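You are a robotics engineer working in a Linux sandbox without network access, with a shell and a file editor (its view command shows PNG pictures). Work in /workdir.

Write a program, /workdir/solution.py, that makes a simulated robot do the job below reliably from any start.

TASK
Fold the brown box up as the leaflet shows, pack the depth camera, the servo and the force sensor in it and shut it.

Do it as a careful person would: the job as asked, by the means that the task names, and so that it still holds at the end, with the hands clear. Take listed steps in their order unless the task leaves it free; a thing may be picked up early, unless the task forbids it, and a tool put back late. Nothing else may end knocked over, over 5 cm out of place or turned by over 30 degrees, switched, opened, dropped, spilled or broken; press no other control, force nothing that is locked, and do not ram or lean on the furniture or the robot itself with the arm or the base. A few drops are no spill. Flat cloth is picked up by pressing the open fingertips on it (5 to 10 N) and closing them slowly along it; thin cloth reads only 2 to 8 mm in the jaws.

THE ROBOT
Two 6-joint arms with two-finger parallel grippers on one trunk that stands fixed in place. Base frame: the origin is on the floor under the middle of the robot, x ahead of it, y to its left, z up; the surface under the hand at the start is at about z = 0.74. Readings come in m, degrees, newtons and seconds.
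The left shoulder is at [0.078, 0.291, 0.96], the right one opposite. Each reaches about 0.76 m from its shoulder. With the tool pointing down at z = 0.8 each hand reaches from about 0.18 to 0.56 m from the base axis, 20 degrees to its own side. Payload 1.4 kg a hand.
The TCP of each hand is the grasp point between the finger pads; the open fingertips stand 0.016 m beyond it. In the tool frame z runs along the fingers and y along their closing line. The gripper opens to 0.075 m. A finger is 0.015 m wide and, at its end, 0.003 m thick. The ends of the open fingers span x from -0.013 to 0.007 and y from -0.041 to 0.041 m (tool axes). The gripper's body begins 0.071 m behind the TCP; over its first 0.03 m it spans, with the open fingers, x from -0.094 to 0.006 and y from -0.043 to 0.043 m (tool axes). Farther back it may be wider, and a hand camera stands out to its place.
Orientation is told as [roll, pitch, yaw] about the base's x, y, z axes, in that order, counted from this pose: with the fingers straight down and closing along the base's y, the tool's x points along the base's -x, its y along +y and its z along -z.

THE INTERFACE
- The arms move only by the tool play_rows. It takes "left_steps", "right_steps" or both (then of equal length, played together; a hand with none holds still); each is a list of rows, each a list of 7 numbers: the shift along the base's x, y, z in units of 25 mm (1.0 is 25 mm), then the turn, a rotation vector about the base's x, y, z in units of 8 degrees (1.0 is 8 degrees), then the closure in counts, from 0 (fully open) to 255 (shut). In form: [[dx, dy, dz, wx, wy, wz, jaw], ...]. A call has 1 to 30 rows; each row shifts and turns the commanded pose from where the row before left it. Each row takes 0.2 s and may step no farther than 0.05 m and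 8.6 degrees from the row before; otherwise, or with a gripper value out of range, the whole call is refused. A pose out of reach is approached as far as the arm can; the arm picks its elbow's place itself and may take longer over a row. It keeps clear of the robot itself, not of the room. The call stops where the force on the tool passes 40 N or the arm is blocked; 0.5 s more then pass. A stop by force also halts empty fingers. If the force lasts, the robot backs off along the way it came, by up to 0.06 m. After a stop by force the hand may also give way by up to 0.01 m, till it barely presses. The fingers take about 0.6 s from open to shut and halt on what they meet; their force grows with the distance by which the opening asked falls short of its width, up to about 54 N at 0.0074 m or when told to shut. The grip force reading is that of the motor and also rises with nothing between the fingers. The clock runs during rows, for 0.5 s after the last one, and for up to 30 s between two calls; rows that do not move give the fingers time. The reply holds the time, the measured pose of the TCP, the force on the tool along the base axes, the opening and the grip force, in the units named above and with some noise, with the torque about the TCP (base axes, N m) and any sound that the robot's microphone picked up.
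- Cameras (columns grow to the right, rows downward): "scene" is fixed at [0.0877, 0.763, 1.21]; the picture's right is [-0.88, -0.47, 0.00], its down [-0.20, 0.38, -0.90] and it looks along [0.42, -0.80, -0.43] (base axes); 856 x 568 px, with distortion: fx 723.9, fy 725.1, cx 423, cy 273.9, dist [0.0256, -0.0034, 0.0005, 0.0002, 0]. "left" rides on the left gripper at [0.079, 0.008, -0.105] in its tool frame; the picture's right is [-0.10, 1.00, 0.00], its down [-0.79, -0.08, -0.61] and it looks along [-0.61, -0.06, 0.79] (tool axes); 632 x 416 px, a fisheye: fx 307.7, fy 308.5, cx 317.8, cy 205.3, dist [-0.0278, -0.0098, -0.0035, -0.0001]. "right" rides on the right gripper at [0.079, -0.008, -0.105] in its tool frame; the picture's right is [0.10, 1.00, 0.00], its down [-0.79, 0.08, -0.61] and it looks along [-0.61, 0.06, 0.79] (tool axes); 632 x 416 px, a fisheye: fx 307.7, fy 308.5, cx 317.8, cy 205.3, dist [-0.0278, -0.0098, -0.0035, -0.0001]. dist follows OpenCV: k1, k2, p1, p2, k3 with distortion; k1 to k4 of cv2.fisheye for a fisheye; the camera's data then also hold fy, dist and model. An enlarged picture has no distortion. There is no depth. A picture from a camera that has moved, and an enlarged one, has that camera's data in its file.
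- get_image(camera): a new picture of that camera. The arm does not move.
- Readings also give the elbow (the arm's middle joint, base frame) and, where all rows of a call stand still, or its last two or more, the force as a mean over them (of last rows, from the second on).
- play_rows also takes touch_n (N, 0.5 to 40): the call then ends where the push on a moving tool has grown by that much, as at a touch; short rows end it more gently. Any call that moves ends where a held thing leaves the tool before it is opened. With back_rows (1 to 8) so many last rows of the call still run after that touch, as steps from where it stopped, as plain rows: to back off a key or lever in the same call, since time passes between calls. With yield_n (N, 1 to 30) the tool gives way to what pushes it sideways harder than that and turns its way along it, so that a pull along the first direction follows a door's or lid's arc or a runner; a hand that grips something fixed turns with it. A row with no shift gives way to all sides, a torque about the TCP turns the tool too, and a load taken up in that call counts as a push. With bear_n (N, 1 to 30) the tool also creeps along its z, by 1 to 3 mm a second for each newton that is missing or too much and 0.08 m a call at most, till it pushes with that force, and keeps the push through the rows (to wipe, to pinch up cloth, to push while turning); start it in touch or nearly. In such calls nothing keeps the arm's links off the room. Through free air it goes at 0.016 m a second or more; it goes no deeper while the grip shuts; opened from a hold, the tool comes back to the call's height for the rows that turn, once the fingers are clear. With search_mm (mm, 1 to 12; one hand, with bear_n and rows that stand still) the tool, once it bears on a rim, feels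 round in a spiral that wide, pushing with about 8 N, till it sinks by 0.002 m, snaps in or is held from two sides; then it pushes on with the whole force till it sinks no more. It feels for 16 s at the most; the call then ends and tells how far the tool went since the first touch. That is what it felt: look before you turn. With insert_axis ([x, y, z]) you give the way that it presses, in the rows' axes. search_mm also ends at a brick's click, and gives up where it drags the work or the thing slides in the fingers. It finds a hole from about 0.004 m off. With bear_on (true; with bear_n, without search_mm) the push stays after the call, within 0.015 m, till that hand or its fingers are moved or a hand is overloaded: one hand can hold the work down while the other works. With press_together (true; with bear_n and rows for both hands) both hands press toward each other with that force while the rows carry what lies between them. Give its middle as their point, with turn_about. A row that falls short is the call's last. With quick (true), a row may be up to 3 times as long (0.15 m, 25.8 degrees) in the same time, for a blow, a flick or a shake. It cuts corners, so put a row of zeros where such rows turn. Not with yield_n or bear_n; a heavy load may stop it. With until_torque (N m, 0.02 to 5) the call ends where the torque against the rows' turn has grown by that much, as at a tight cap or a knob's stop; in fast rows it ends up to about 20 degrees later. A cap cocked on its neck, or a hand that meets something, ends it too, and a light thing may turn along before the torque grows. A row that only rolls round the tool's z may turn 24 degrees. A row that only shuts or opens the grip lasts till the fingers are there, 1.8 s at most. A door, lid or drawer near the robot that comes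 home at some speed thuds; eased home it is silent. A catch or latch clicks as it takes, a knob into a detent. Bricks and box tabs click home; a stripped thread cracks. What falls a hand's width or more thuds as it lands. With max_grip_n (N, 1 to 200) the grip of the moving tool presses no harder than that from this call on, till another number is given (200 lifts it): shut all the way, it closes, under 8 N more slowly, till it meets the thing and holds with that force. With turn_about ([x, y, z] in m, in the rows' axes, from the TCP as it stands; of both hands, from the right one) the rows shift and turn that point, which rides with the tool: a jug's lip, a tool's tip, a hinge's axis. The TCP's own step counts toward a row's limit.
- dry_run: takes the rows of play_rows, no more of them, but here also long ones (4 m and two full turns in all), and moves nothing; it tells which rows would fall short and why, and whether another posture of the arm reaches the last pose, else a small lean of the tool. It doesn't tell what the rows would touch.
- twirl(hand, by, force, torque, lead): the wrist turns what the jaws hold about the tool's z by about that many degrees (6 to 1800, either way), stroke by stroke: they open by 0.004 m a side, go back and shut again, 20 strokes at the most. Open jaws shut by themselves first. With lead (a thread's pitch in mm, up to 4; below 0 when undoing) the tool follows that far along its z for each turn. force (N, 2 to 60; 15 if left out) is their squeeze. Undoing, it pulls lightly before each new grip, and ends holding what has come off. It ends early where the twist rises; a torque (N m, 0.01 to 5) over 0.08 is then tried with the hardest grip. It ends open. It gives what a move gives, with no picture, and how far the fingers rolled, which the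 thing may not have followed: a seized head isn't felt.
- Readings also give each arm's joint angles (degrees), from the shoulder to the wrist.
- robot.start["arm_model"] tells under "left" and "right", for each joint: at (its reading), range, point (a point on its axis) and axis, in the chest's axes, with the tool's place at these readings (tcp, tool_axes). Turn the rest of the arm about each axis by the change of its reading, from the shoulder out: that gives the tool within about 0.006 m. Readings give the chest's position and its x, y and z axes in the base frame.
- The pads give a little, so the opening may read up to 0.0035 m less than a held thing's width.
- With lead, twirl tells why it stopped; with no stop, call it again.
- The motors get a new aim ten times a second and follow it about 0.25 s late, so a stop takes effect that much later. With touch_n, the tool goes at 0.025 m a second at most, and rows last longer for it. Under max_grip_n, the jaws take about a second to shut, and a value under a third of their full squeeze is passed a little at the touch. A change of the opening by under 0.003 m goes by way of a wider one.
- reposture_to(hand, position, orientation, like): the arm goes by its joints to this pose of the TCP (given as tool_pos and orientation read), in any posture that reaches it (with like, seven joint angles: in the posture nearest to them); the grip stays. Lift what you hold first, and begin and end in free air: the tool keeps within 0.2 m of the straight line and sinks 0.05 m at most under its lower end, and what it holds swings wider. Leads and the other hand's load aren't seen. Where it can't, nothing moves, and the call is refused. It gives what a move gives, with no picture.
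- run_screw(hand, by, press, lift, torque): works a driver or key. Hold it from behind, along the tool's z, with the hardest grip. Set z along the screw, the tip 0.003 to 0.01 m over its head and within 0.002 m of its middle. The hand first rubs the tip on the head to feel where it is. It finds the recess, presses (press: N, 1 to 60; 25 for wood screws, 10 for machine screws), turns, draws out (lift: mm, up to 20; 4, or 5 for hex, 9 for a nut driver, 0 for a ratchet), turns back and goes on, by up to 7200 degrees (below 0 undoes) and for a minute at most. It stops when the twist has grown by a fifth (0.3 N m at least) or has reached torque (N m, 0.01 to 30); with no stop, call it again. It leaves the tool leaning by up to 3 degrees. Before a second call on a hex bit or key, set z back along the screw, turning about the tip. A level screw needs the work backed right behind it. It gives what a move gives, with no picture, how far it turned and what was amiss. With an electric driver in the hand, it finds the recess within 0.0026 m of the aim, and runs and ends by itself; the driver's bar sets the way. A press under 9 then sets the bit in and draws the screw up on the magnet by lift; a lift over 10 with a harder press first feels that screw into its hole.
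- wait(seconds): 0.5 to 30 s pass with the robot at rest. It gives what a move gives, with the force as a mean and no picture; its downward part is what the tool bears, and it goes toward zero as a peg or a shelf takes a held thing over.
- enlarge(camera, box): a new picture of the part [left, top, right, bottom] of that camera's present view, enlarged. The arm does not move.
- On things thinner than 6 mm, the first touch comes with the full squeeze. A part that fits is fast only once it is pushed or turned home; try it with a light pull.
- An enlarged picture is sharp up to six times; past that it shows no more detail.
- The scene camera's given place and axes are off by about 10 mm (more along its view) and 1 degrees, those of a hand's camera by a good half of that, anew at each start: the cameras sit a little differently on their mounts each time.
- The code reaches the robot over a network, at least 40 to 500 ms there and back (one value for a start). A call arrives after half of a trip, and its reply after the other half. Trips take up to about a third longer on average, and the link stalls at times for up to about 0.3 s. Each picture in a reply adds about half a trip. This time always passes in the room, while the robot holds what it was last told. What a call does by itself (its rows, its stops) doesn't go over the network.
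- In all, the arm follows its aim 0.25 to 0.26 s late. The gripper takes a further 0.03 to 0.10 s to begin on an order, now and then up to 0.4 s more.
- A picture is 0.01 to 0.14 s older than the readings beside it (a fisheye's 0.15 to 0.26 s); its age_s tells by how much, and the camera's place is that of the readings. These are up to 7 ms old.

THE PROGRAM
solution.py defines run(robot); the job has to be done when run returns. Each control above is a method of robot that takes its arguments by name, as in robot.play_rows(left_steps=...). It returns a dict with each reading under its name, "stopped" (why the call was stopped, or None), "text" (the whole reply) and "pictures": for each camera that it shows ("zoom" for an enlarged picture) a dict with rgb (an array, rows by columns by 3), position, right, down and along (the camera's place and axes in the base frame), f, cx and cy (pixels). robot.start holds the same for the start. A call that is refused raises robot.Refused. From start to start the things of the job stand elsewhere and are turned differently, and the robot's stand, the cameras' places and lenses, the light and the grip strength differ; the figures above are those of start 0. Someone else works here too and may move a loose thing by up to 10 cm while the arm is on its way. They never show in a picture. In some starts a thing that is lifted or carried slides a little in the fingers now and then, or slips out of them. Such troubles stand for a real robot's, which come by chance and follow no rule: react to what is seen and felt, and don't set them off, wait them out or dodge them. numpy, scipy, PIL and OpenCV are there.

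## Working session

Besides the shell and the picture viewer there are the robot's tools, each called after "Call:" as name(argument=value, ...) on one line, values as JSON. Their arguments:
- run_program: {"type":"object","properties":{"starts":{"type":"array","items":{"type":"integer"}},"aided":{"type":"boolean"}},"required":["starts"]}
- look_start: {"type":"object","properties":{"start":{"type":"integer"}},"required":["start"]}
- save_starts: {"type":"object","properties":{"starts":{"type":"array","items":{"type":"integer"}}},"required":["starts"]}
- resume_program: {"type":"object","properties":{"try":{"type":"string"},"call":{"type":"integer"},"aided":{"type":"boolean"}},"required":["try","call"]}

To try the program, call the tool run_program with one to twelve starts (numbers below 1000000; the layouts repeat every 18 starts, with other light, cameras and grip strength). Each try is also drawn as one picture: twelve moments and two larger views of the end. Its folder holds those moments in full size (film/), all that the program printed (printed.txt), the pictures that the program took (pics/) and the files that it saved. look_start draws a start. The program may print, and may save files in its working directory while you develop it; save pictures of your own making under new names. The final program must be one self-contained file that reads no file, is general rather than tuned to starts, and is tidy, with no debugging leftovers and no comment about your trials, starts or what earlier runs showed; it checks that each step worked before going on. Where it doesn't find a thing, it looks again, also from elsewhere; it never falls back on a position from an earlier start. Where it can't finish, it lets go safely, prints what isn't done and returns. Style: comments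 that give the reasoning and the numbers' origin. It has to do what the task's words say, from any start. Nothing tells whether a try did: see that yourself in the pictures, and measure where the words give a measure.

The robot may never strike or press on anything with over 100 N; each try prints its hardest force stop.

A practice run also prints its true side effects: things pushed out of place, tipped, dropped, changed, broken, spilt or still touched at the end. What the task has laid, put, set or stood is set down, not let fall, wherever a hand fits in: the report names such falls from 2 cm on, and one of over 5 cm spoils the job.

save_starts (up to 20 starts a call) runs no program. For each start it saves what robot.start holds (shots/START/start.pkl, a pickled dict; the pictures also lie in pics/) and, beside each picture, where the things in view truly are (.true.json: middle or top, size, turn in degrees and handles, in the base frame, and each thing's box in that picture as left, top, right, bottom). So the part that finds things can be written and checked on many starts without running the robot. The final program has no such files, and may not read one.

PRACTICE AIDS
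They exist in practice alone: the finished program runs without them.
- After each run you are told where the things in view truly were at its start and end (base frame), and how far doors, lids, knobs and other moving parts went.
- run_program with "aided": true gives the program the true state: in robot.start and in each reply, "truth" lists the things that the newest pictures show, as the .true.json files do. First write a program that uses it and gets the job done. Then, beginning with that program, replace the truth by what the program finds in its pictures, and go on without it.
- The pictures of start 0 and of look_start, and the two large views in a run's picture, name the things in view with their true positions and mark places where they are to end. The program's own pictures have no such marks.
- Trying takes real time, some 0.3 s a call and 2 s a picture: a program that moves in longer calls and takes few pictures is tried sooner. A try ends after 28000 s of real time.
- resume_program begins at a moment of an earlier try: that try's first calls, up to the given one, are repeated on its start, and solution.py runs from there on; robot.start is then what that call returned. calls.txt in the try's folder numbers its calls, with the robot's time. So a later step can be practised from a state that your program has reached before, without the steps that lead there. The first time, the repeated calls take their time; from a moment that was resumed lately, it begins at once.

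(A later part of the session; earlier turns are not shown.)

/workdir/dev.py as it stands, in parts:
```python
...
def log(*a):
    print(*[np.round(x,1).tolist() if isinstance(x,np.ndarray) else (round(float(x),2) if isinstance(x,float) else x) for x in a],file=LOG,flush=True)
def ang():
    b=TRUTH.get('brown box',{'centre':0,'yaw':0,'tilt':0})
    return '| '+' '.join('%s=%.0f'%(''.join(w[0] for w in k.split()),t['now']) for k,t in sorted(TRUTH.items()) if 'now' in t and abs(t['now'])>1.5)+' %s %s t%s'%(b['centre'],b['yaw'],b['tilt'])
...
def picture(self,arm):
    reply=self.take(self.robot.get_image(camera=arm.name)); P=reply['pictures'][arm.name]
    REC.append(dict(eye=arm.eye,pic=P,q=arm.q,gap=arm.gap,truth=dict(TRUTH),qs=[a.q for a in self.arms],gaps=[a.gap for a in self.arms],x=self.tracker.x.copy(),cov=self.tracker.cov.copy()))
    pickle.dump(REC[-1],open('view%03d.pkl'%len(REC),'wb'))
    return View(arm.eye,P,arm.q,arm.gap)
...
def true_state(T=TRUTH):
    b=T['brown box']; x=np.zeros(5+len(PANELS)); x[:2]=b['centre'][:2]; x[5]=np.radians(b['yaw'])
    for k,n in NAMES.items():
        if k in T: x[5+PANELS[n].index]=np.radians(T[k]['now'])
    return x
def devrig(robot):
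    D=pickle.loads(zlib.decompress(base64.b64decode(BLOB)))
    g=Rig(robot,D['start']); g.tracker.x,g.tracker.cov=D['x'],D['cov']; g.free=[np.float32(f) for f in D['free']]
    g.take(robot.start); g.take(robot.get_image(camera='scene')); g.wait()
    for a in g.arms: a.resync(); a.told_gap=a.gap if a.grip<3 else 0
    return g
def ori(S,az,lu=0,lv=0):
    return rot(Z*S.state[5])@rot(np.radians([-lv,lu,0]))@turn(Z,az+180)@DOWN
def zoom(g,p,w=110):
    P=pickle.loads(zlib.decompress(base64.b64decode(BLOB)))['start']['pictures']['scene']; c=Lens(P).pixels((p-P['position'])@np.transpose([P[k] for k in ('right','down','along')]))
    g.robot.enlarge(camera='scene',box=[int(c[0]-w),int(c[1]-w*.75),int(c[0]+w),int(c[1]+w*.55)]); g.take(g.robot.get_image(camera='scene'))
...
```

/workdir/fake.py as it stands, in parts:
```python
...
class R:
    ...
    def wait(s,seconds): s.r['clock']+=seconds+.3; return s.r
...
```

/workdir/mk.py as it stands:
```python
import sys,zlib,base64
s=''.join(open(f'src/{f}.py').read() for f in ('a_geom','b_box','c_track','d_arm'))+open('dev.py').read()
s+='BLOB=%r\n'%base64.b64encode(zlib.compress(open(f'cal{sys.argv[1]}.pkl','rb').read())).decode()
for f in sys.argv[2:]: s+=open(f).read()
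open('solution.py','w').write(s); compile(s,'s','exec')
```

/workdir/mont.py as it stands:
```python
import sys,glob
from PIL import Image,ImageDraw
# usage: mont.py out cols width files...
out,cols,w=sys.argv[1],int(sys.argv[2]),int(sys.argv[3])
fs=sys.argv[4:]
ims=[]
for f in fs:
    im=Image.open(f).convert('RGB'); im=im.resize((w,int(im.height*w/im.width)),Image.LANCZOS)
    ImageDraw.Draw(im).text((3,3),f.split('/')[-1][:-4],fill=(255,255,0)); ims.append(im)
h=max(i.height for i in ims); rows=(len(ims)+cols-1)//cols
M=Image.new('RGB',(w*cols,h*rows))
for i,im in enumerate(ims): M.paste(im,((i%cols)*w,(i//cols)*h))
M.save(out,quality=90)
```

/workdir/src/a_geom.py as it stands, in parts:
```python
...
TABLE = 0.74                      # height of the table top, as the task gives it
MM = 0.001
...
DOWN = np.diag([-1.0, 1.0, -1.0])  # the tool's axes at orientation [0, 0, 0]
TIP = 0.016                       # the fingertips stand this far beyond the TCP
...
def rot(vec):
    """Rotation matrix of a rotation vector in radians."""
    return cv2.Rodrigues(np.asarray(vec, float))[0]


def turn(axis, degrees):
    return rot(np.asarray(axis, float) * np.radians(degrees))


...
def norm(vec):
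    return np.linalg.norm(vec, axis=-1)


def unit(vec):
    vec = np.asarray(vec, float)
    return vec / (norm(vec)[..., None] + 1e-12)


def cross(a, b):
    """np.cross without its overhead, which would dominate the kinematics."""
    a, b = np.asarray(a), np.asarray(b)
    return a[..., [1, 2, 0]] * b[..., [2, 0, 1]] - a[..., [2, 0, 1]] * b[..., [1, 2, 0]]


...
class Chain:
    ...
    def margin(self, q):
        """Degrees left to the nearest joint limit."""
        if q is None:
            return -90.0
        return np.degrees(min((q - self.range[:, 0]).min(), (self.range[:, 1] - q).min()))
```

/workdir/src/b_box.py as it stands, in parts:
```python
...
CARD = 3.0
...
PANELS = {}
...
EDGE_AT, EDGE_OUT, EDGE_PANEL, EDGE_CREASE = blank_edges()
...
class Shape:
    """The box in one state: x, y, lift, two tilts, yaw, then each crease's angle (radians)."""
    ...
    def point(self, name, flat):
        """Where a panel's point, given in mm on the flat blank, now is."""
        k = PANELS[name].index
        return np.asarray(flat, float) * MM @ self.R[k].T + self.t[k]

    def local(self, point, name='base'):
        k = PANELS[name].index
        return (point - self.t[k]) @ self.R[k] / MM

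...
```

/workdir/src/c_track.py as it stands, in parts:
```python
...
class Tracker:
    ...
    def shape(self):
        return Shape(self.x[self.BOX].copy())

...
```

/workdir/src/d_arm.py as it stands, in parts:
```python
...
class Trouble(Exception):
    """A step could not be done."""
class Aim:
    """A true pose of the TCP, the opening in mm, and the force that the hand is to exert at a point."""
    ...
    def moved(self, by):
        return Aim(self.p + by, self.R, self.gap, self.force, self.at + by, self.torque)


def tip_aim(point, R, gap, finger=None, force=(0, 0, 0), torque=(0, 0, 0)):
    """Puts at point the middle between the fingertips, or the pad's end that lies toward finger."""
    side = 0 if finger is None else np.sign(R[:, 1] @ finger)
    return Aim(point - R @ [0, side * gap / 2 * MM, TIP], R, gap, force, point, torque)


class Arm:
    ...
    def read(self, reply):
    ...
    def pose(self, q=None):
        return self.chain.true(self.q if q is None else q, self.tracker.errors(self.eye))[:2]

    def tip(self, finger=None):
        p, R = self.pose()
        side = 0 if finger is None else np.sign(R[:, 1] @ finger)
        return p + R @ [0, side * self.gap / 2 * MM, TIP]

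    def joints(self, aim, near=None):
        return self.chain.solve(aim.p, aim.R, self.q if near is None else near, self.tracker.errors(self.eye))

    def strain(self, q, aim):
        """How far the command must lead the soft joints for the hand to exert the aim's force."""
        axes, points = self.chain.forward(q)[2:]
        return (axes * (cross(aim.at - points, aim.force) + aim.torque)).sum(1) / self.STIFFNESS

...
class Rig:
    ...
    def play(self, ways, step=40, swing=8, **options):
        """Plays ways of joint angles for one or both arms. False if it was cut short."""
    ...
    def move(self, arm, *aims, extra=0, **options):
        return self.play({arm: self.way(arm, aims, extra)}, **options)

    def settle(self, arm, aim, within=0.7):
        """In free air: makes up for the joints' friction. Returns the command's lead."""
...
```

```bash
cd /workdir; cat runs/018*/log.txt runs/018*/printed.txt; ls runs/018*/pics/*.png; python3 mont.py v/a.jpg 2 850 runs/018*/pics/*zoom.png
```

```text
over [140.6, 0.0, 4.3] [65.5, -0.3, 7.5] roll -2.4 f [-3.6, 0.5, -1.9] g 75.1 0.0 |  [0.382, -0.057, 0.741] -156.0 t0
touch [144.6, 2.4, 0.1] [69.6, 2.3, 2.0] roll -1.43 f [-0.6, -1.3, 18.3] g 75.0 0.1 |  [0.382, -0.057, 0.741] -156.0 t0
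press [150.1, 4.2, -2.4] [75.7, 4.3, -0.9] roll -1.14 f [-5.6, -1.0, 26.7] g 74.4 0.0 |  [0.382, -0.058, 0.742] -156.0 t0
shut [148.9, 4.7, -2.4] [84.1, 5.3, -1.7] roll -0.67 f [-0.8, -0.4, 25.9] g 64.9 12.6 |  [0.376, -0.06, 0.741] -155.0 t0
6 [148.7, 5.8, 1.3] [84.2, 6.7, -2.5] roll 3.37 f [2.7, -2.2, 25.6] g 64.7 11.3 | rs=6 [0.376, -0.06, 0.741] -155.0 t0
12 [145.2, 5.8, 7.6] [82.1, 6.5, -2.2] roll 8.79 f [2.1, -3.0, 27.4] g 63.9 8.7 | rs=15 [0.376, -0.06, 0.741] -155.0 t0
18 [141.8, 5.2, 14.4] [81.2, 6.0, -2.4] roll 15.5 f [1.7, -3.6, 30.0] g 62.9 12.8 | rs=25 [0.376, -0.06, 0.741] -155.0 t0
24 [136.8, 4.7, 21.1] [80.5, 5.4, -0.8] roll 21.26 f [-1.0, -3.5, 29.4] g 60.5 10.2 | rs=34 [0.376, -0.06, 0.741] -155.0 t0
30 [130.9, 4.3, 27.8] [78.9, 5.0, 0.9] roll 27.3 f [-3.4, -2.5, 30.3] g 58.5 8.2 | rs=43 [0.376, -0.06, 0.741] -155.0 t0
36 [124.9, 3.3, 29.9] [84.1, 4.1, 2.3] roll 33.98 f [0.8, -3.6, 21.3] g 49.3 5.6 | rs=45 [0.377, -0.06, 0.741] -156.0 t0
Traceback (most recent call last):
  File "solution.py", line 665, in run
    p,o=R.pose(); g.move(R,Aim(p,o,75),Aim(p-o[:,2]*0.05,o,75)); st('off'); g.wait(); g.picture(R); st('later')
                  ~~~~~~^^^^^^^^^^^^^^^^^^^^^^^^^^^^^^^^^^^^^^^
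  File "solution.py", line 572, in move
    return self.play({arm: self.way(arm, aims, extra)}, **options)
                           ~~~~~~~~^^^^^^^^^^^^^^^^^^
  File "solution.py", line 567, in way
    raise Trouble(f'the {arm.name} arm cannot reach its place')
<run_path>.Trouble: the right arm cannot reach its place
runs/018_start6/pics/000_left.png
runs/018_start6/pics/000_right.png
runs/018_start6/pics/000_scene.png
runs/018_start6/pics/001_scene.png
runs/018_start6/pics/007_zoom.png
runs/018_start6/pics/008_scene.png
runs/018_start6/pics/012_zoom.png
runs/018_start6/pics/013_scene.png
```

View /workdir/v/a.jpg

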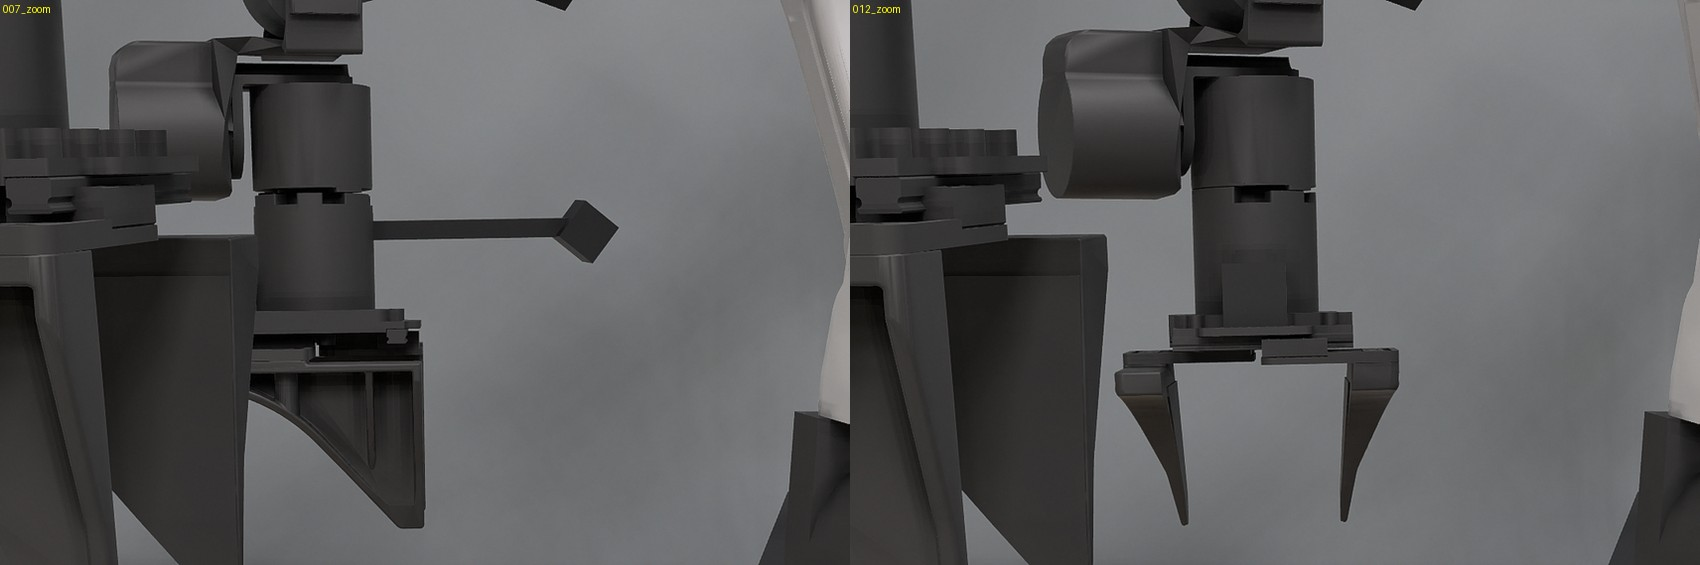

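```bash
cd /workdir
cat > e9.py <<'EOF'
def run(robot):
    g=devrig(robot); L,R=g.arms; S=Shape(true_state()); U=S.R[0][:,0]
    def st(t):
        z=S.R[0].T@R.pose()[1][:,1]
        log(t,S.local(R.tip(U)),S.local(R.tip(-U)),'roll',np.degrees(np.arcsin(z[2])),'f',S.R[0].T@R.force,(S.R[0].T@R.torque)[1],'g',R.gap,R.grip,ang())
    P=lambda u,z:S.point('base',[u,0,z])
    O=lambda r:turn(S.R[0][:,1],r)@ori(S,90,0,max(0,-r*.7))
    def off():
        p,o=R.pose(); g.play({R:[(R.q,75)]}); st('open'); g.move(R,Aim(p+Z*0.05,O(-10),75)); st('off'); g.wait(); g.picture(R)
    off()
    for bite in range(4):
        S=Shape(true_state()); th=S.angle[PANELS['side',1].index]; e=91.6+45*np.cos(np.radians(th))
        if th>45: break
        a=tip_aim(P(e+5-75,6),O(0),75,-U)
        g.move(R,a.moved(Z*.05),a); g.settle(R,a); st('over')
        g.move(R,tip_aim(P(e+5-75,1),O(0),75,-U,-5*Z)); st('touch')
        def hold(r,t):
            a=tip_aim(R.tip(-U),O(r),R.gap,-U,-22*Z,torque=-S.R[0][:,1]*t); a.gap=R.told_gap; return a
        g.move(R,hold(0,0)); st('press')
        g.play({R:[(R.told_q,0)]},max_grip_n=10); g.wait(.5); st('shut')
        gap=R.gap
        for r in [10,20,30,36]:
            try: g.move(R,hold(-r,.25),swing=4); st(r)
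            except Trouble: log('reach'); break
            if R.gap<gap-15: break
            gap=R.gap
        off()
    S=Shape(true_state())
    a=tip_aim(P(84,7),O(0),50,-U); g.move(R,a.moved(Z*.05),a); g.settle(R,a); st('over')
    for gp in (30,20,10,0):
        g.move(R,tip_aim(P(90,6),O(0),gp,-U),max_grip_n=200); st(gp)
    for r in (0,10,20,20,30):
        g.move(R,tip_aim(P(91,8),O(0),0)); g.move(R,tip_aim(P(91.6-r*.12,8),O(-r),0,None,-3*Z,torque=-S.R[0][:,1]*.25)); st(r)
        if r==20: g.wait(5); st('held')
        g.move(R,tip_aim(P(91,12),O(0),60)); st('open')
    off(); zoom(g,P(0,0))
EOF
python3 mk.py 6 e9.py; python3 fake.py 6 | tail -5; tail -2 runs/018*/calls.txt
```

```text
28 40.0 s play_rows
29 41.8 s play_rowsTraceback (most recent call last):
  File "/workdir/fake.py", line 23, in <module>
    r=R(); M['run'](r); print('ok',r.r['clock'])
           ~~~~~~~~^^^
  File "/workdir/solution.py", line 644, in run
    off()
    ~~~^^
  File "/workdir/solution.py", line 643, in off
    p,o=R.pose(); g.play({R:[(R.q,75)]}); st('open'); g.move(R,Aim(p+Z*0.05,O(-10),75)); st('off'); g.wait(); g.picture(R)
                                                      ~~~~~~^^^^^^^^^^^^^^^^^^^^^^^^^^^
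  File "/workdir/solution.py", line 572, in move
    return self.play({arm: self.way(arm, aims, extra)}, **options)
                           ~~~~~~~~^^^^^^^^^^^^^^^^^^
  File "/workdir/solution.py", line 567, in way
    raise Trouble(f'the {arm.name} arm cannot reach its place')
<run_path>.Trouble: the right arm cannot reach its place
```

Call:
resume_program(try="018_start6", call=29, aided=true)

```text
start 6: the program ran to its end; ended at 177 s after 90 calls; force stops 1, the hardest at 47 N; side effects: none; picture: runs/019_start6/film.png
truly, at the start (base frame, m): brown box middle [0.382, -0.057, 0.741], turned -156.0 degrees; depth camera middle [0.273, -0.378, 0.75], turned -25.0 degrees; brown box inside top [0.382, -0.059, 0.743], turned -156.0 degrees; servo middle [0.338, 0.31, 0.75], turned -15.0 degrees; force sensor middle [0.208, 0.145, 0.749], turned -21.0 degrees; brown box right back ear middle [0.316, -0.188, 0.741], turned to 0.0 degrees (shut 90.0, open 0.0); brown box right lid wing middle [0.362, -0.265, 0.741], turned to 0.0 degrees (shut 90.0, open 0.0); brown box back wall middle [0.42, -0.141, 0.741], turned to -0.0 degrees (shut 90.0, open 0.0); brown box right side middle [0.278, -0.105, 0.741], turned to 0.0 degrees (shut 90.0, open 0.0); brown box lid middle [0.455, -0.22, 0.741], turned to -0.0 degrees (shut 90.0, open 0.0); brown box inner wall middle [0.323, 0.073, 0.741], turned to 0.0 degrees (shut 90.0, open 0.0); brown box lid flap middle [0.489, -0.295, 0.741], turned to 0.0 degrees (shut 90.0, open 0.0); brown box wall top middle [0.333, 0.05, 0.741], turned to -0.0 degrees (shut 90.0, open 0.0); brown box front wall middle [0.344, 0.026, 0.741], turned to -0.0 degrees (shut 90.0, open 0.0); brown box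 right front ear middle [0.239, -0.019, 0.741], turned to -0.0 degrees (shut 90.0, open 0.0); brown box left back ear middle [0.523, -0.094, 0.741], turned to 0.0 degrees (shut 90.0, open 0.0)
truly, at the end (base frame, m): brown box middle [0.387, -0.085, 0.741], turned -161.0 degrees; depth camera middle [0.273, -0.378, 0.75], turned -25.0 degrees; brown box inside top [0.388, -0.086, 0.743], turned -161.0 degrees; servo middle [0.338, 0.31, 0.75], turned -15.0 degrees; force sensor middle [0.208, 0.145, 0.749], turned -21.0 degrees; brown box right side middle [0.292, -0.117, 0.762], turned to 65.5 degrees (shut 90.0, open 0.0); brown box right front ear middle [0.262, -0.028, 0.762], turned to 0.4 degrees (shut 90.0, open 0.0); brown box right back ear middle [0.321, -0.203, 0.762], turned to 1.1 degrees (shut 90.0, open 0.0); brown box front wall middle [0.358, 0.002, 0.742], turned to 0.1 degrees (shut 90.0, open 0.0); brown box wall top middle [0.35, 0.027, 0.742], turned to -0.0 degrees (shut 90.0, open 0.0); brown box back wall middle [0.416, -0.172, 0.742], turned to 0.1 degrees (shut 90.0, open 0.0); brown box inner wall middle [0.342, 0.051, 0.742], turned to -0.0 degrees (shut 90.0, open 0.0); brown box right lid wing middle [0.347, -0.29, 0.742], turned to 0.8 degrees (shut 90.0, open 0.0); brown box left side middle [0.495, -0.048, 0.742], turned to 0.2 degrees (shut 90.0, open 0.0); brown box lid middle [0.444, -0.254, 0.742], turned to -0.1 degrees (shut 90.0, open 0.0); brown box left front ear middle [0.465, 0.041, 0.742], turned to 0.3 degrees (shut 90.0, open 0.0)
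truly, parts that move: brown box right back ear turns from 90 (shut) to 0 (open) degrees: 0 at the start, 0 to 1.4 on the way, 1.1 at the end; brown box right lid wing turns from 90 (shut) to 0 (open) degrees: 0 at the start, 0 to 0.9 on the way, 0.8 at the end; brown box back wall turns from 90 (shut) to 0 (open) degrees: -0 at the start, -0 to 1.5 on the way, 0.1 at the end; brown box right side turns from 90 (shut) to 0 (open) degrees: 0 at the start, 0 to 118.4 on the way, 65.5 at the end; brown box lid turns from 90 (shut) to 0 (open) degrees: -0 at the start, -0.2 to 0.1 on the way, -0.1 at the end; brown box inner wall turns from 90 (shut) to 0 (open) degrees: 0 at the start, 0 to 0 on the way, -0 at the end; brown box lid flap turns from 90 (shut) to 0 (open) degrees: 0 at the start, 0 to 0 on the way, 0 at the end; brown box wall top turns from 90 (shut) to 0 (open) degrees: -0 at the start, -0 to -0 on the way, -0 at the end
```

```bash
cd /workdir; cat runs/019*/log.txt
```

```text
open [140.6, -0.8, 45.9] [82.5, 1.9, 1.6] roll 37.25 f [1.2, -2.8, 22.6] 0.66 g 73.1 0.1 | rs=21 [0.378, -0.06, 0.741] -155.0 t0
off [97.0, 8.9, 31.6] [22.6, 2.8, 27.4] roll 3.17 f [-3.3, -0.2, -0.7] -0.02 g 74.8 0.0 | rs=21 [0.395, -0.055, 0.742] -156.0 t0
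TEXT stopped in row 4 (right hand): the force on the tool passed its limit at 47 N (the readings are from after the stop); the commanded pose is now the measured one []
over [138.1, -1.4, 5.0] [63.4, -1.4, 5.3] roll -0.23 f [-1.2, 0.1, 0.4] -0.01 g 74.7 0.1 | rs=7 [0.374, -0.062, 0.745] -158.0 t2
touch [139.6, -0.9, 2.4] [64.8, -0.6, 1.6] roll 0.57 f [2.2, 0.8, 9.5] 0.12 g 74.8 0.2 |  [0.373, -0.062, 0.741] -158.0 t0
press [141.6, -1.2, 1.6] [66.8, -1.2, 0.3] roll 0.96 f [1.0, 1.1, 22.5] 0.93 g 74.8 0.2 |  [0.373, -0.062, 0.741] -158.0 t0
shut [140.3, -1.1, 0.9] [68.9, -1.3, -0.0] roll 0.76 f [-2.0, 1.2, 21.2] 0.23 g 71.4 6.9 |  [0.373, -0.062, 0.741] -158.0 t0
10 [130.3, 0.6, 9.7] [68.8, 1.0, 0.2] roll 8.85 f [1.1, -1.6, 22.2] 0.91 g 62.2 0.0 | rs=8 [0.373, -0.062, 0.741] -158.0 t0
20 [110.2, 1.1, 15.1] [67.2, 1.4, 1.2] roll 17.91 f [-3.1, -2.6, 21.3] 0.58 g 45.2 0.0 | rs=8 [0.373, -0.062, 0.741] -158.0 t0
open [133.1, -0.1, 28.8] [63.9, 0.5, 3.1] roll 20.41 f [1.0, -0.5, 13.1] 0.62 g 73.8 0.0 | rs=8 [0.373, -0.062, 0.741] -158.0 t0
off [126.1, -1.0, 62.4] [53.4, -2.2, 48.2] roll 11.11 f [-4.0, -0.8, -1.0] -0.02 g 74.1 0.1 | rs=8 [0.373, -0.062, 0.741] -158.0 t0
over [140.5, 1.0, 5.1] [66.4, 1.4, 5.3] roll -0.09 f [-1.3, 0.1, -1.7] -0.01 g 74.1 0.1 | rs=8 [0.373, -0.062, 0.741] -158.0 t0
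touch [144.0, -0.9, 2.7] [70.0, -0.7, 1.8] roll 0.68 f [0.4, -0.6, 9.8] 0.33 g 74.0 0.0 | rs=8 [0.373, -0.062, 0.741] -158.0 t0
press [147.3, -0.7, 1.2] [73.2, -0.8, 0.2] roll 0.79 f [-1.0, 1.0, 22.3] 1.01 g 74.1 0.0 | rs=8 [0.373, -0.062, 0.741] -158.0 t0
shut [139.3, -0.2, 0.2] [73.5, -0.4, 0.3] roll -0.1 f [0.4, 0.1, 20.3] 0.95 g 65.8 12.5 | rs=8 [0.372, -0.062, 0.741] -158.0 t0
10 [135.7, 0.2, 11.2] [72.2, 0.8, 0.8] roll 9.33 f [0.6, -1.7, 23.5] 1.05 g 64.4 5.6 | rs=25 [0.372, -0.062, 0.741] -158.0 t0
20 [128.1, -0.3, 21.9] [73.0, 0.9, 1.9] roll 19.97 f [0.5, -2.7, 24.9] 0.93 g 58.7 6.4 | rs=43 [0.372, -0.062, 0.741] -158.0 t0
30 [119.8, -0.4, 27.1] [80.0, 0.4, 3.5] roll 30.71 f [-0.3, -2.6, 17.5] 0.38 g 46.3 4.7 | rs=52 [0.374, -0.062, 0.741] -158.0 t0
36 [116.2, 0.6, 27.4] [83.3, 1.6, 3.1] roll 36.46 f [1.4, -3.4, 19.9] 0.48 g 40.9 11.2 | rs=52 [0.378, -0.061, 0.741] -158.0 t0
open [141.6, -2.3, 53.7] [85.1, 0.2, 5.3] roll 40.57 f [-6.8, 0.9, 10.7] 0.42 g 74.4 0.0 | rs=26 [0.378, -0.062, 0.741] -158.0 t0
off [138.2, 3.5, 68.3] [64.8, 2.3, 52.5] roll 12.18 f [-3.8, -0.3, -0.8] -0.01 g 75.1 0.1 | rs=26 [0.378, -0.062, 0.741] -158.0 t0
over [137.0, 0.5, 6.0] [61.9, 0.8, 6.1] roll -0.09 f [0.9, 1.3, 1.7] -0.03 g 75.1 0.1 | rs=26 [0.378, -0.062, 0.741] -158.0 t0
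touch [140.4, 0.3, 2.4] [65.4, 0.4, 1.6] roll 0.59 f [1.4, 0.2, 8.6] 0.3 g 75.0 0.1 | rs=26 [0.378, -0.062, 0.741] -158.0 t0
press [142.7, 0.8, 1.0] [67.7, 0.9, 0.4] roll 0.48 f [1.3, 1.0, 21.7] 1.05 g 75.0 0.2 | rs=26 [0.378, -0.062, 0.741] -158.0 t0
shut [135.2, 0.9, 0.1] [69.6, 0.6, 0.2] roll -0.12 f [0.4, 0.8, 19.5] 0.82 g 65.6 10.3 | rs=26 [0.377, -0.061, 0.741] -158.0 t0
10 [129.3, 2.0, 10.2] [69.5, 2.7, 0.3] roll 9.43 f [-0.2, -1.8, 22.4] 0.96 g 60.6 6.6 | rs=47 [0.377, -0.061, 0.741] -158.0 t0
20 [95.8, 2.7, 9.0] [72.4, 2.4, 1.8] roll 17.0 f [-4.6, -1.4, 16.5] 0.28 g 24.5 1.0 | rs=102 [0.377, -0.062, 0.741] -158.0 t0
open [137.0, 1.5, 30.0] [68.2, 1.9, 2.7] roll 21.67 f [3.6, -0.3, 17.0] 0.63 g 74.0 0.0 | rs=51 [0.377, -0.062, 0.741] -158.0 t0
off [120.4, 0.8, 59.0] [46.6, -0.2, 44.7] roll 11.01 f [-4.0, -1.1, -0.5] 0.03 g 75.1 0.0 | rs=51 [0.378, -0.061, 0.741] -158.0 t0
over [132.6, 1.1, 6.7] [83.0, 1.3, 6.7] roll -0.09 f [2.8, 1.4, 2.5] -0.04 g 49.6 0.0 | rs=51 [0.378, -0.061, 0.741] -158.0 t0
30 [122.3, 0.9, 6.5] [92.3, 1.1, 6.5] roll -0.0 f [3.6, 1.6, 0.8] 0.01 g 30.0 0.0 | rs=51 [0.378, -0.061, 0.741] -158.0 t0
20 [112.8, 0.1, 6.3] [92.5, 0.2, 6.2] roll 0.31 f [4.2, 0.8, 3.3] 0.13 g 20.3 1.0 | rs=62 [0.377, -0.062, 0.741] -158.0 t0
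10 [99.1, -0.9, 6.1] [89.3, -0.9, 6.2] roll -0.19 f [-0.5, -0.4, 0.9] 0.06 g 9.8 1.3 | rs=77 [0.379, -0.061, 0.742] -159.0 t0
0 [90.7, -1.2, 5.8] [88.1, -1.2, 5.8] roll -0.18 f [3.7, 1.1, 2.1] 0.13 g 2.6 14.8 | rs=89 [0.379, -0.06, 0.742] -159.0 t0
0 [92.7, -1.3, 6.0] [90.1, -1.2, 6.0] roll 0.21 f [-3.5, -2.3, 0.7] 0.14 g 2.6 14.8 | rs=89 [0.378, -0.06, 0.741] -158.0 t0
open [122.1, -1.2, 9.7] [61.7, -1.0, 9.4] roll 0.31 f [-3.5, -1.8, -1.6] 0.02 g 60.4 0.1 | rs=51 [0.383, -0.059, 0.742] -159.0 t0
10 [84.2, 4.9, 10.0] [82.1, 4.9, 9.7] roll 7.75 f [0.6, -1.3, 10.7] 0.26 g 2.1 51.6 | rs=97 [0.388, -0.064, 0.741] -159.0 t0
open [129.2, -1.7, 10.8] [69.1, -2.5, 8.1] roll 2.55 f [-2.9, -0.3, -0.7] -0.1 g 60.1 0.0 | rs=51 [0.392, -0.061, 0.741] -159.0 t0
20 [82.1, 4.4, 9.5] [79.8, 4.4, 8.7] roll 18.02 f [-2.2, -2.6, 11.3] 0.21 g 2.5 51.9 | rs=107 [0.39, -0.069, 0.741] -160.0 t0
held [84.8, 4.8, 9.5] [82.9, 4.8, 8.9] roll 18.76 f [-0.9, -1.3, 9.6] 0.2 g 2.1 52.0 | rs=108 [0.388, -0.069, 0.741] -159.0 t0
open [129.1, -1.4, 11.2] [69.0, -2.3, 8.5] roll 2.54 f [-4.0, -1.1, -2.1] -0.08 g 60.1 0.1 | rs=62 [0.387, -0.069, 0.742] -159.0 t0
20 [84.9, 5.7, 8.4] [82.6, 5.7, 7.6] roll 18.65 f [-0.4, -1.5, 8.7] 0.12 g 2.4 52.4 | rs=108 [0.391, -0.076, 0.742] -160.0 t0
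held [87.0, 5.9, 8.6] [85.3, 5.9, 8.0] roll 19.37 f [0.5, -0.9, 7.3] 0.19 g 1.8 51.8 | rs=109 [0.388, -0.076, 0.742] -159.0 t0
open [128.5, -1.6, 10.7] [68.3, -2.5, 8.0] roll 2.55 f [-4.2, -0.9, -2.2] -0.05 g 60.2 0.1 | rs=64 [0.391, -0.073, 0.741] -160.0 t0
30 [86.2, 7.1, 7.0] [84.5, 7.2, 6.1] roll 29.09 f [0.9, -0.8, 7.1] 0.14 g 1.9 51.9 | rs=118 [0.391, -0.087, 0.742] -161.0 t0
open [130.3, -1.4, 11.7] [70.7, -2.6, 9.0] roll 2.64 f [-3.1, -0.9, -1.8] -0.06 g 59.7 0.1 | rs=66 [0.387, -0.085, 0.741] -161.0 t0
open [137.8, -2.5, 11.4] [63.0, -3.6, 8.1] roll 2.55 f [-1.2, 0.7, -0.3] 0.04 g 74.8 0.0 | rs=66 [0.387, -0.085, 0.741] -161.0 t0
off [134.2, -2.6, 62.4] [60.3, -2.1, 51.4] roll 8.45 f [-0.4, -1.3, -2.8] 0.03 g 74.8 0.1 | rs=66 [0.387, -0.085, 0.741] -161.0 t0
```

```bash
cd /workdir
cat > src/e_plan.py <<'EOF'


# ---------------------------------------------------------------- choosing postures
def hand_distance(p, R, gap, points):
    """About how far (mm) points are from a hand. Its shape is taken from pictures of it."""
    x, y, z = ((points - p) @ R).T / MM
    back = TIP / MM - z                                  # counted from the fingertips
    beside = np.abs(y) - gap / 2                         # counted from the pads
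    thick = np.interp(back, [0, 35, 52, 66], [3.5, 12, 22, 33])
    finger = np.max([-back, back - 88, x - 6, (-6 - back - x) * 0.7, -88 - x, -beside, (beside - thick) * 0.9], 0)
    rail = np.max([80 - back, back - 108, x - 6, -94 - x, np.abs(y) - 46], 0)
    motor = np.max([100 - back, back - 230, np.hypot(x + 46, y) - 32], 0)
    camera = np.max([np.abs(back - 148) - 17, x - 104, -40 - x, np.abs(y) - 20], 0)
    return np.min([finger, rail, motor, camera], 0)


def hand_corners(p, R, gap):
    """The corners of a hand that can come lowest, other than the fingertips."""
    corners = [(x, s * y, 16 - back) for s in (1, -1) for x, y, back in (
        (6, gap / 2 + 33, 66), (-85, gap / 2 + 33, 66), (-50, gap / 2 + 15, 45), (104, 20, 148), (90, 20, 131))]
    return p + np.array(corners) * MM @ R.T


def facing(closing, camera=1, roll=0.0, pitch=0.0):
    """Tool axes: fingers down and closing along the level way closing, the camera to its left
    (1) or right (-1). pitch leans the hand toward its camera, roll then leans it toward closing."""
    x = camera * cross(Z, closing)
    R = np.transpose([x, cross(-Z, x), -Z])
    return turn(cross(Z, closing), roll) @ turn(cross(Z, x), pitch) @ R


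def home_joints(arm, aim):
    """A first guess of the joint angles for an aim."""
    reach = aim.p - 0.17 * aim.R[:, 2] - 0.044 * aim.R[:, 0] - arm.chain.point[0]
    heading = np.arctan2(reach[1], reach[0])
    x = rot(-Z * heading) @ aim.R[:, 0]
    return np.array([-heading, 0.7, 1.1, 1.0, 1.57, np.arctan2(-x[1], -x[0] - 0.5 * x[2])])


def ease(arm, aims):
    """The least margin to the joints' limits along aims, in degrees."""
    q, least = home_joints(arm, aims[0]), 90.0
    for aim in aims:
        q = arm.joints(aim, q)
        least = min(least, arm.chain.margin(q), 90 if q is None else arm.chain.margin(q + arm.strain(q, aim)))
        if least < 0:
            break
    return least


def box_points(shape, skip=()):
    use = ~np.isin(EDGE_PANEL, [PANELS[name].index for name in skip])
    return np.einsum('nij,nj->ni', shape.R[EDGE_PANEL[use]], EDGE_AT[use]) + shape.t[EDGE_PANEL[use]]


def room(aims, points):
    """The least distance (mm) along aims from the hand to points, or from its bulk to the table."""
    least = min((hand_corners(a.p, a.R, a.gap)[:, 2].min() - TABLE) / MM - CARD for a in aims)
    return min([least] + [hand_distance(a.p, a.R, a.gap, points).min() for a in aims if len(points)])


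class Crease:
    """Axes at a panel's crease, fixed to its parent: out from the crease, along it, and up."""

    def __init__(self, shape, name):
        panel = PANELS[name]
        R, t = shape.R[panel.parent.index], shape.t[panel.parent.index]
        self.at, self.out, self.up = R @ panel.at + t, R @ panel.out, R[:, 2]
        self.axis = R @ panel.axis
        self.angle, self.length = shape.angle[panel.index], panel.length

    def point(self, out, up, along=0.0):
        return self.at + (out * self.out + up * self.up + along * self.axis) * MM


def sind(degrees):
    return np.sin(np.radians(degrees))


def cosd(degrees):
    return np.cos(np.radians(degrees))
EOF
sed -i "s/'d_arm'))/'d_arm','e_plan'))/" mk.py
cat > prim.py <<'EOF'
def now(): return Shape(true_state())
def goto(g,arm,aim,high=0.87):
    p,o=arm.pose(); ups=[Aim(p+Z*max(0,high-p[2]),o,arm.told_gap),aim.moved(Z*max(0,high-aim.p[2]))]
    q0=arm.joints(ups[0]); q1=arm.joints(ups[1],home_joints(arm,ups[1])); lim=arm.chain.range+[.03,-.03]
    n=int(np.abs(q1-q0).max()/0.1)+1
    way=[(np.clip(q0+(q1-q0)*k/n,*lim.T),aim.gap if k else arm.told_gap) for k in range(n+1)]
    for f in (.66,.33,0):
        q1=arm.joints(aim.moved((ups[1].p-aim.p)*f),q1); way.append((np.clip(q1,*lim.T),aim.gap))
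    return g.play({arm:way})
def away(g,arm):
    if norm(arm.pose()[0]-[.25,.42*arm.side,.98])>.03: goto(g,arm,Aim([.25,.42*arm.side,.98],DOWN,75))
def bite(g,name,to=150,roll=30,press=24,grip=12,spots=(0,)):
    S=now(); C=Crease(S,name); th=C.angle
    d=min(75-5-C.length*cosd(th),C.length+4); r0=-2.3 if th<6 else 0
    last=(1.5+1.5*cosd(to)+d*sind(to))/sind(to-roll)
    pts=box_points(S,[name]+([('front ear',name[1]),('back ear',name[1])] if name[0]=='side' else [])); pts=pts[pts[:,2]>TABLE+.008]
    best=None
    for arm in g.arms:
      for cam in (1,-1):
        for pitch in (0,10,20,30,-10,-20):
          for al in spots:
            A=[tip_aim(C.point(-d,z,al),facing(C.out,cam,-r,pitch),gp,-C.out,-f*Z) for z,r,gp,f in ((50,r0,75,0),(1.5,r0,75,press),(1.5,roll,60,press))]
            e=ease(arm,A); sc=min(e,12)-abs(pitch)*.2-abs(al)*.03+min(room(A,pts)-8,0)*2
            if best is None or sc>best[0]: best=(sc,e,arm,cam,pitch,al)
    sc,e,arm,cam,pitch,al=best; log('BITE',name,th,d,last,sc,e,arm.name,cam,pitch,al)
    away(g,g.arms[1-arm.eye])
    O=lambda r:facing(C.out,cam,-r,pitch); lift=1.5+6*sind(abs(pitch))
    def st(t):
        B=np.array([C.out,C.axis,Z]); log(t,B@(arm.tip(-C.out)-C.at)/MM,'r',np.degrees(np.arcsin(arm.pose()[1][2,1]*np.sign(arm.pose()[1][:,1]@C.out))).round(),'f',(B@arm.force).round(),'g',arm.gap,arm.grip,ang())
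    a=tip_aim(C.point(-d,lift+4,al),O(r0),75,-C.out); h=max(C.length*sind(th)+6,8)
    goto(g,arm,a.moved(Z*h*MM)); lead=g.settle(arm,a.moved(Z*h*MM),1.2)
    g.move(arm,a,extra=lead); lead=g.settle(arm,a,1.)
    g.move(arm,a.moved(-Z*6*MM),extra=lead)
    def hold(r,t,f=press,gap=None):
        a=tip_aim(arm.tip(-C.out),O(r),arm.gap if gap is None else gap,-C.out,-f*Z,torque=C.axis*t); a.gap=arm.told_gap if gap is None else gap; return a
    g.move(arm,hold(r0,-.15 if r0 else 0)); st('press')
    if th<50:
        g.play({arm:[(arm.told_q,last if th>12 else 30)]},max_grip_n=grip); st('shut')
        for r in (roll/3,roll*2/3,roll):
            g.move(arm,hold(r,.1),swing=4); st(r)
    else:
        for r,gp in ((roll/3,d+10),(roll*2/3,d+3),(roll,d)):
            g.move(arm,hold(r,0,gap=gp),swing=4,max_grip_n=grip); st(r)
    if th>12:
        for gp in ((arm.gap+last)/2,last) if arm.gap>last+10 else (last,):
            g.move(arm,hold(roll,-.1,gap=gp),swing=4,step=4,max_grip_n=grip+6); st(gp)
    g.wait(6); st('held')
    at=arm.tip(-C.out); B=[tip_aim(at,O(r),gp,-C.out,-f*Z) for r,gp,f in ((roll,max(arm.gap+4,55),15),(roll/2,75,8),(0,75,0))]
    g.move(arm,*B,swing=6,step=8); g.move(arm,B[-1].moved(Z*.06)); g.wait(); g.picture(arm); st('off')
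def fold(g,name,rest=90,**k):
    for i in range(5):
        if now().angle[PANELS[name].index]>rest-5: break
        bite(g,name,to=rest/.68+17,**k)
EOF
cat > e10.py <<'EOF'
def run(robot):
    g=devrig(robot)
    fold(g,('side',1)); fold(g,('side',-1),spots=(0,-30,30))
    zoom(g,now().t[0],130)
EOF
python3 mk.py 6 prim.py e10.py; time python3 fake.py 6 | tail -5; grep BITE /tmp/fk/log.txt | sed -n '1p;6p'
```

```text
BITE ('side', 1) 0.0 25.0 14.86 12.0 12.44 right -1 0 0
BITE ('side', -1) 0.0 25.0 14.86 10.0 21.86 left 1 10 0Traceback (most recent call last):
  File "/workdir/fake.py", line 23, in <module>
    r=R(); M['run'](r); print('ok',r.r['clock'])
           ~~~~~~~~^^^
  File "/workdir/solution.py", line 771, in run
    fold(g,('side',1)); fold(g,('side',-1),spots=(0,-30,30))
                        ~~~~^^^^^^^^^^^^^^^^^^^^^^^^^^^^^^^^
  File "/workdir/solution.py", line 768, in fold
    bite(g,name,to=rest/.68+17,**k)
    ~~~~^^^^^^^^^^^^^^^^^^^^^^^^^^^
  File "/workdir/solution.py", line 746, in bite
    goto(g,arm,a.moved(Z*h*MM)); lead=g.settle(arm,a.moved(Z*h*MM),1.2)
    ~~~~^^^^^^^^^^^^^^^^^^^^^^^
  File "/workdir/solution.py", line 720, in goto
    n=int(np.abs(q1-q0).max()/0.1)+1
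                 ~~^~~
TypeError: unsupported operand type(s) for -: 'NoneType' and 'float'

real	0m2.519s
user	0m2.383s
sys	0m0.114s
```

```bash
cd /workdir; cat >> src/e_plan.py <<'EOF'


def loose_joints(arm, aim, near=None):
    """Joint angles for a pose in passing: where it is out of reach, the hand leans toward the arm's foot."""
    tip = aim.p + aim.R[:, 2] * TIP
    about = unit(cross(Z, arm.chain.point[0] - tip))
    for lean in range(0, 70, 5):
        R = turn(about, lean) @ aim.R
        eased = Aim(tip - R[:, 2] * TIP, R, aim.gap)
        q = arm.joints(eased, home_joints(arm, eased) if near is None else near)
        if q is not None and q[2] > 0.15 and q[3] < arm.chain.range[3, 1] - 0.04:
            return np.clip(q, *(arm.chain.range + [0.03, -0.03]).T)
    raise Trouble(f'the {arm.name} arm cannot reach its place')
EOF
python3 - <<'EOF'
s=open('prim.py').read()
s=s.replace("q0=arm.joints(ups[0]); q1=arm.joints(ups[1],home_joints(arm,ups[1]));","q0=loose_joints(arm,ups[0],arm.q); q1=loose_joints(arm,ups[1]);").replace("q1=arm.joints(aim.moved((ups[1].p-aim.p)*f),q1)","q1=loose_joints(arm,aim.moved((ups[1].p-aim.p)*f),q1)")
open('prim.py','w').write(s)
EOF
python3 mk.py 6 prim.py e10.py; python3 fake.py 6 | tail -5
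```

```text
ok 251.79999999999998
```

Call:
run_program(starts=[6], aided=true)

```text
start 6: the program ran to its end; ended at 439 s after 238 calls; force stops 0; side effects: none; picture: runs/020_start6/film.png
truly, at the start (base frame, m): brown box middle [0.382, -0.057, 0.741], turned -156.0 degrees; depth camera middle [0.273, -0.378, 0.75], turned -25.0 degrees; brown box inside top [0.382, -0.059, 0.743], turned -156.0 degrees; servo middle [0.338, 0.31, 0.75], turned -15.0 degrees; force sensor middle [0.208, 0.145, 0.749], turned -21.0 degrees; brown box right back ear middle [0.316, -0.188, 0.741], turned to 0.0 degrees (shut 90.0, open 0.0); brown box right lid wing middle [0.362, -0.265, 0.741], turned to 0.0 degrees (shut 90.0, open 0.0); brown box back wall middle [0.42, -0.141, 0.741], turned to -0.0 degrees (shut 90.0, open 0.0); brown box right side middle [0.278, -0.105, 0.741], turned to 0.0 degrees (shut 90.0, open 0.0); brown box lid middle [0.455, -0.22, 0.741], turned to -0.0 degrees (shut 90.0, open 0.0); brown box inner wall middle [0.323, 0.073, 0.741], turned to 0.0 degrees (shut 90.0, open 0.0); brown box lid flap middle [0.489, -0.295, 0.741], turned to 0.0 degrees (shut 90.0, open 0.0); brown box wall top middle [0.333, 0.05, 0.741], turned to -0.0 degrees (shut 90.0, open 0.0); brown box front wall middle [0.344, 0.026, 0.741], turned to -0.0 degrees (shut 90.0, open 0.0); brown box right front ear middle [0.239, -0.019, 0.741], turned to -0.0 degrees (shut 90.0, open 0.0); brown box left back ear middle [0.523, -0.094, 0.741], turned to 0.0 degrees (shut 90.0, open 0.0)
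truly, at the end (base frame, m): brown box middle [0.342, -0.099, 0.741], turned -155.0 degrees; depth camera middle [0.273, -0.378, 0.75], turned -25.0 degrees; brown box inside top [0.343, -0.101, 0.743], turned -155.0 degrees; servo middle [0.338, 0.31, 0.75], turned -15.0 degrees; force sensor middle [0.208, 0.145, 0.749], turned -21.0 degrees; brown box left side middle [0.443, -0.053, 0.753], turned to 31.6 degrees (shut 90.0, open 0.0); brown box left back ear middle [0.481, -0.136, 0.753], turned to 0.3 degrees (shut 90.0, open 0.0); brown box left front ear middle [0.403, 0.033, 0.753], turned to 0.2 degrees (shut 90.0, open 0.0); brown box back wall middle [0.381, -0.182, 0.742], turned to 0.1 degrees (shut 90.0, open 0.0); brown box front wall middle [0.304, -0.016, 0.742], turned to 0.4 degrees (shut 90.0, open 0.0); brown box wall top middle [0.293, 0.008, 0.742], turned to -0.0 degrees (shut 90.0, open 0.0); brown box left lid wing middle [0.512, -0.22, 0.742], turned to 0.0 degrees (shut 90.0, open 0.0); brown box inner wall middle [0.282, 0.031, 0.742], turned to -0.0 degrees (shut 90.0, open 0.0); brown box right side middle [0.256, -0.139, 0.764], turned to 81.9 degrees (shut 90.0, open 0.0); brown box lid middle [0.417, -0.261, 0.742], turned to -0.1 degrees (shut 90.0, open 0.0); brown box right back ear middle [0.295, -0.221, 0.764], turned to 0.2 degrees (shut 90.0, open 0.0)
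truly, parts that move: brown box right back ear turns from 90 (shut) to 0 (open) degrees: 0 at the start, -13.6 to 0.3 on the way, 0.2 at the end; brown box right lid wing turns from 90 (shut) to 0 (open) degrees: 0 at the start, 0 to 0.1 on the way, 0.1 at the end; brown box back wall turns from 90 (shut) to 0 (open) degrees: -0 at the start, -0 to 0.3 on the way, 0.1 at the end; brown box right side turns from 90 (shut) to 0 (open) degrees: 0 at the start, 0 to 141 on the way, 81.9 at the end; brown box lid turns from 90 (shut) to 0 (open) degrees: -0 at the start, -0.2 to -0 on the way, -0.1 at the end; brown box inner wall turns from 90 (shut) to 0 (open) degrees: 0 at the start, 0 to 0 on the way, -0 at the end; brown box lid flap turns from 90 (shut) to 0 (open) degrees: 0 at the start, 0 to 0 on the way, 0 at the end; brown box wall top turns from 90 (shut) to 0 (open) degrees: -0 at the start, -0 to -0 on the way, -0 at the end
```

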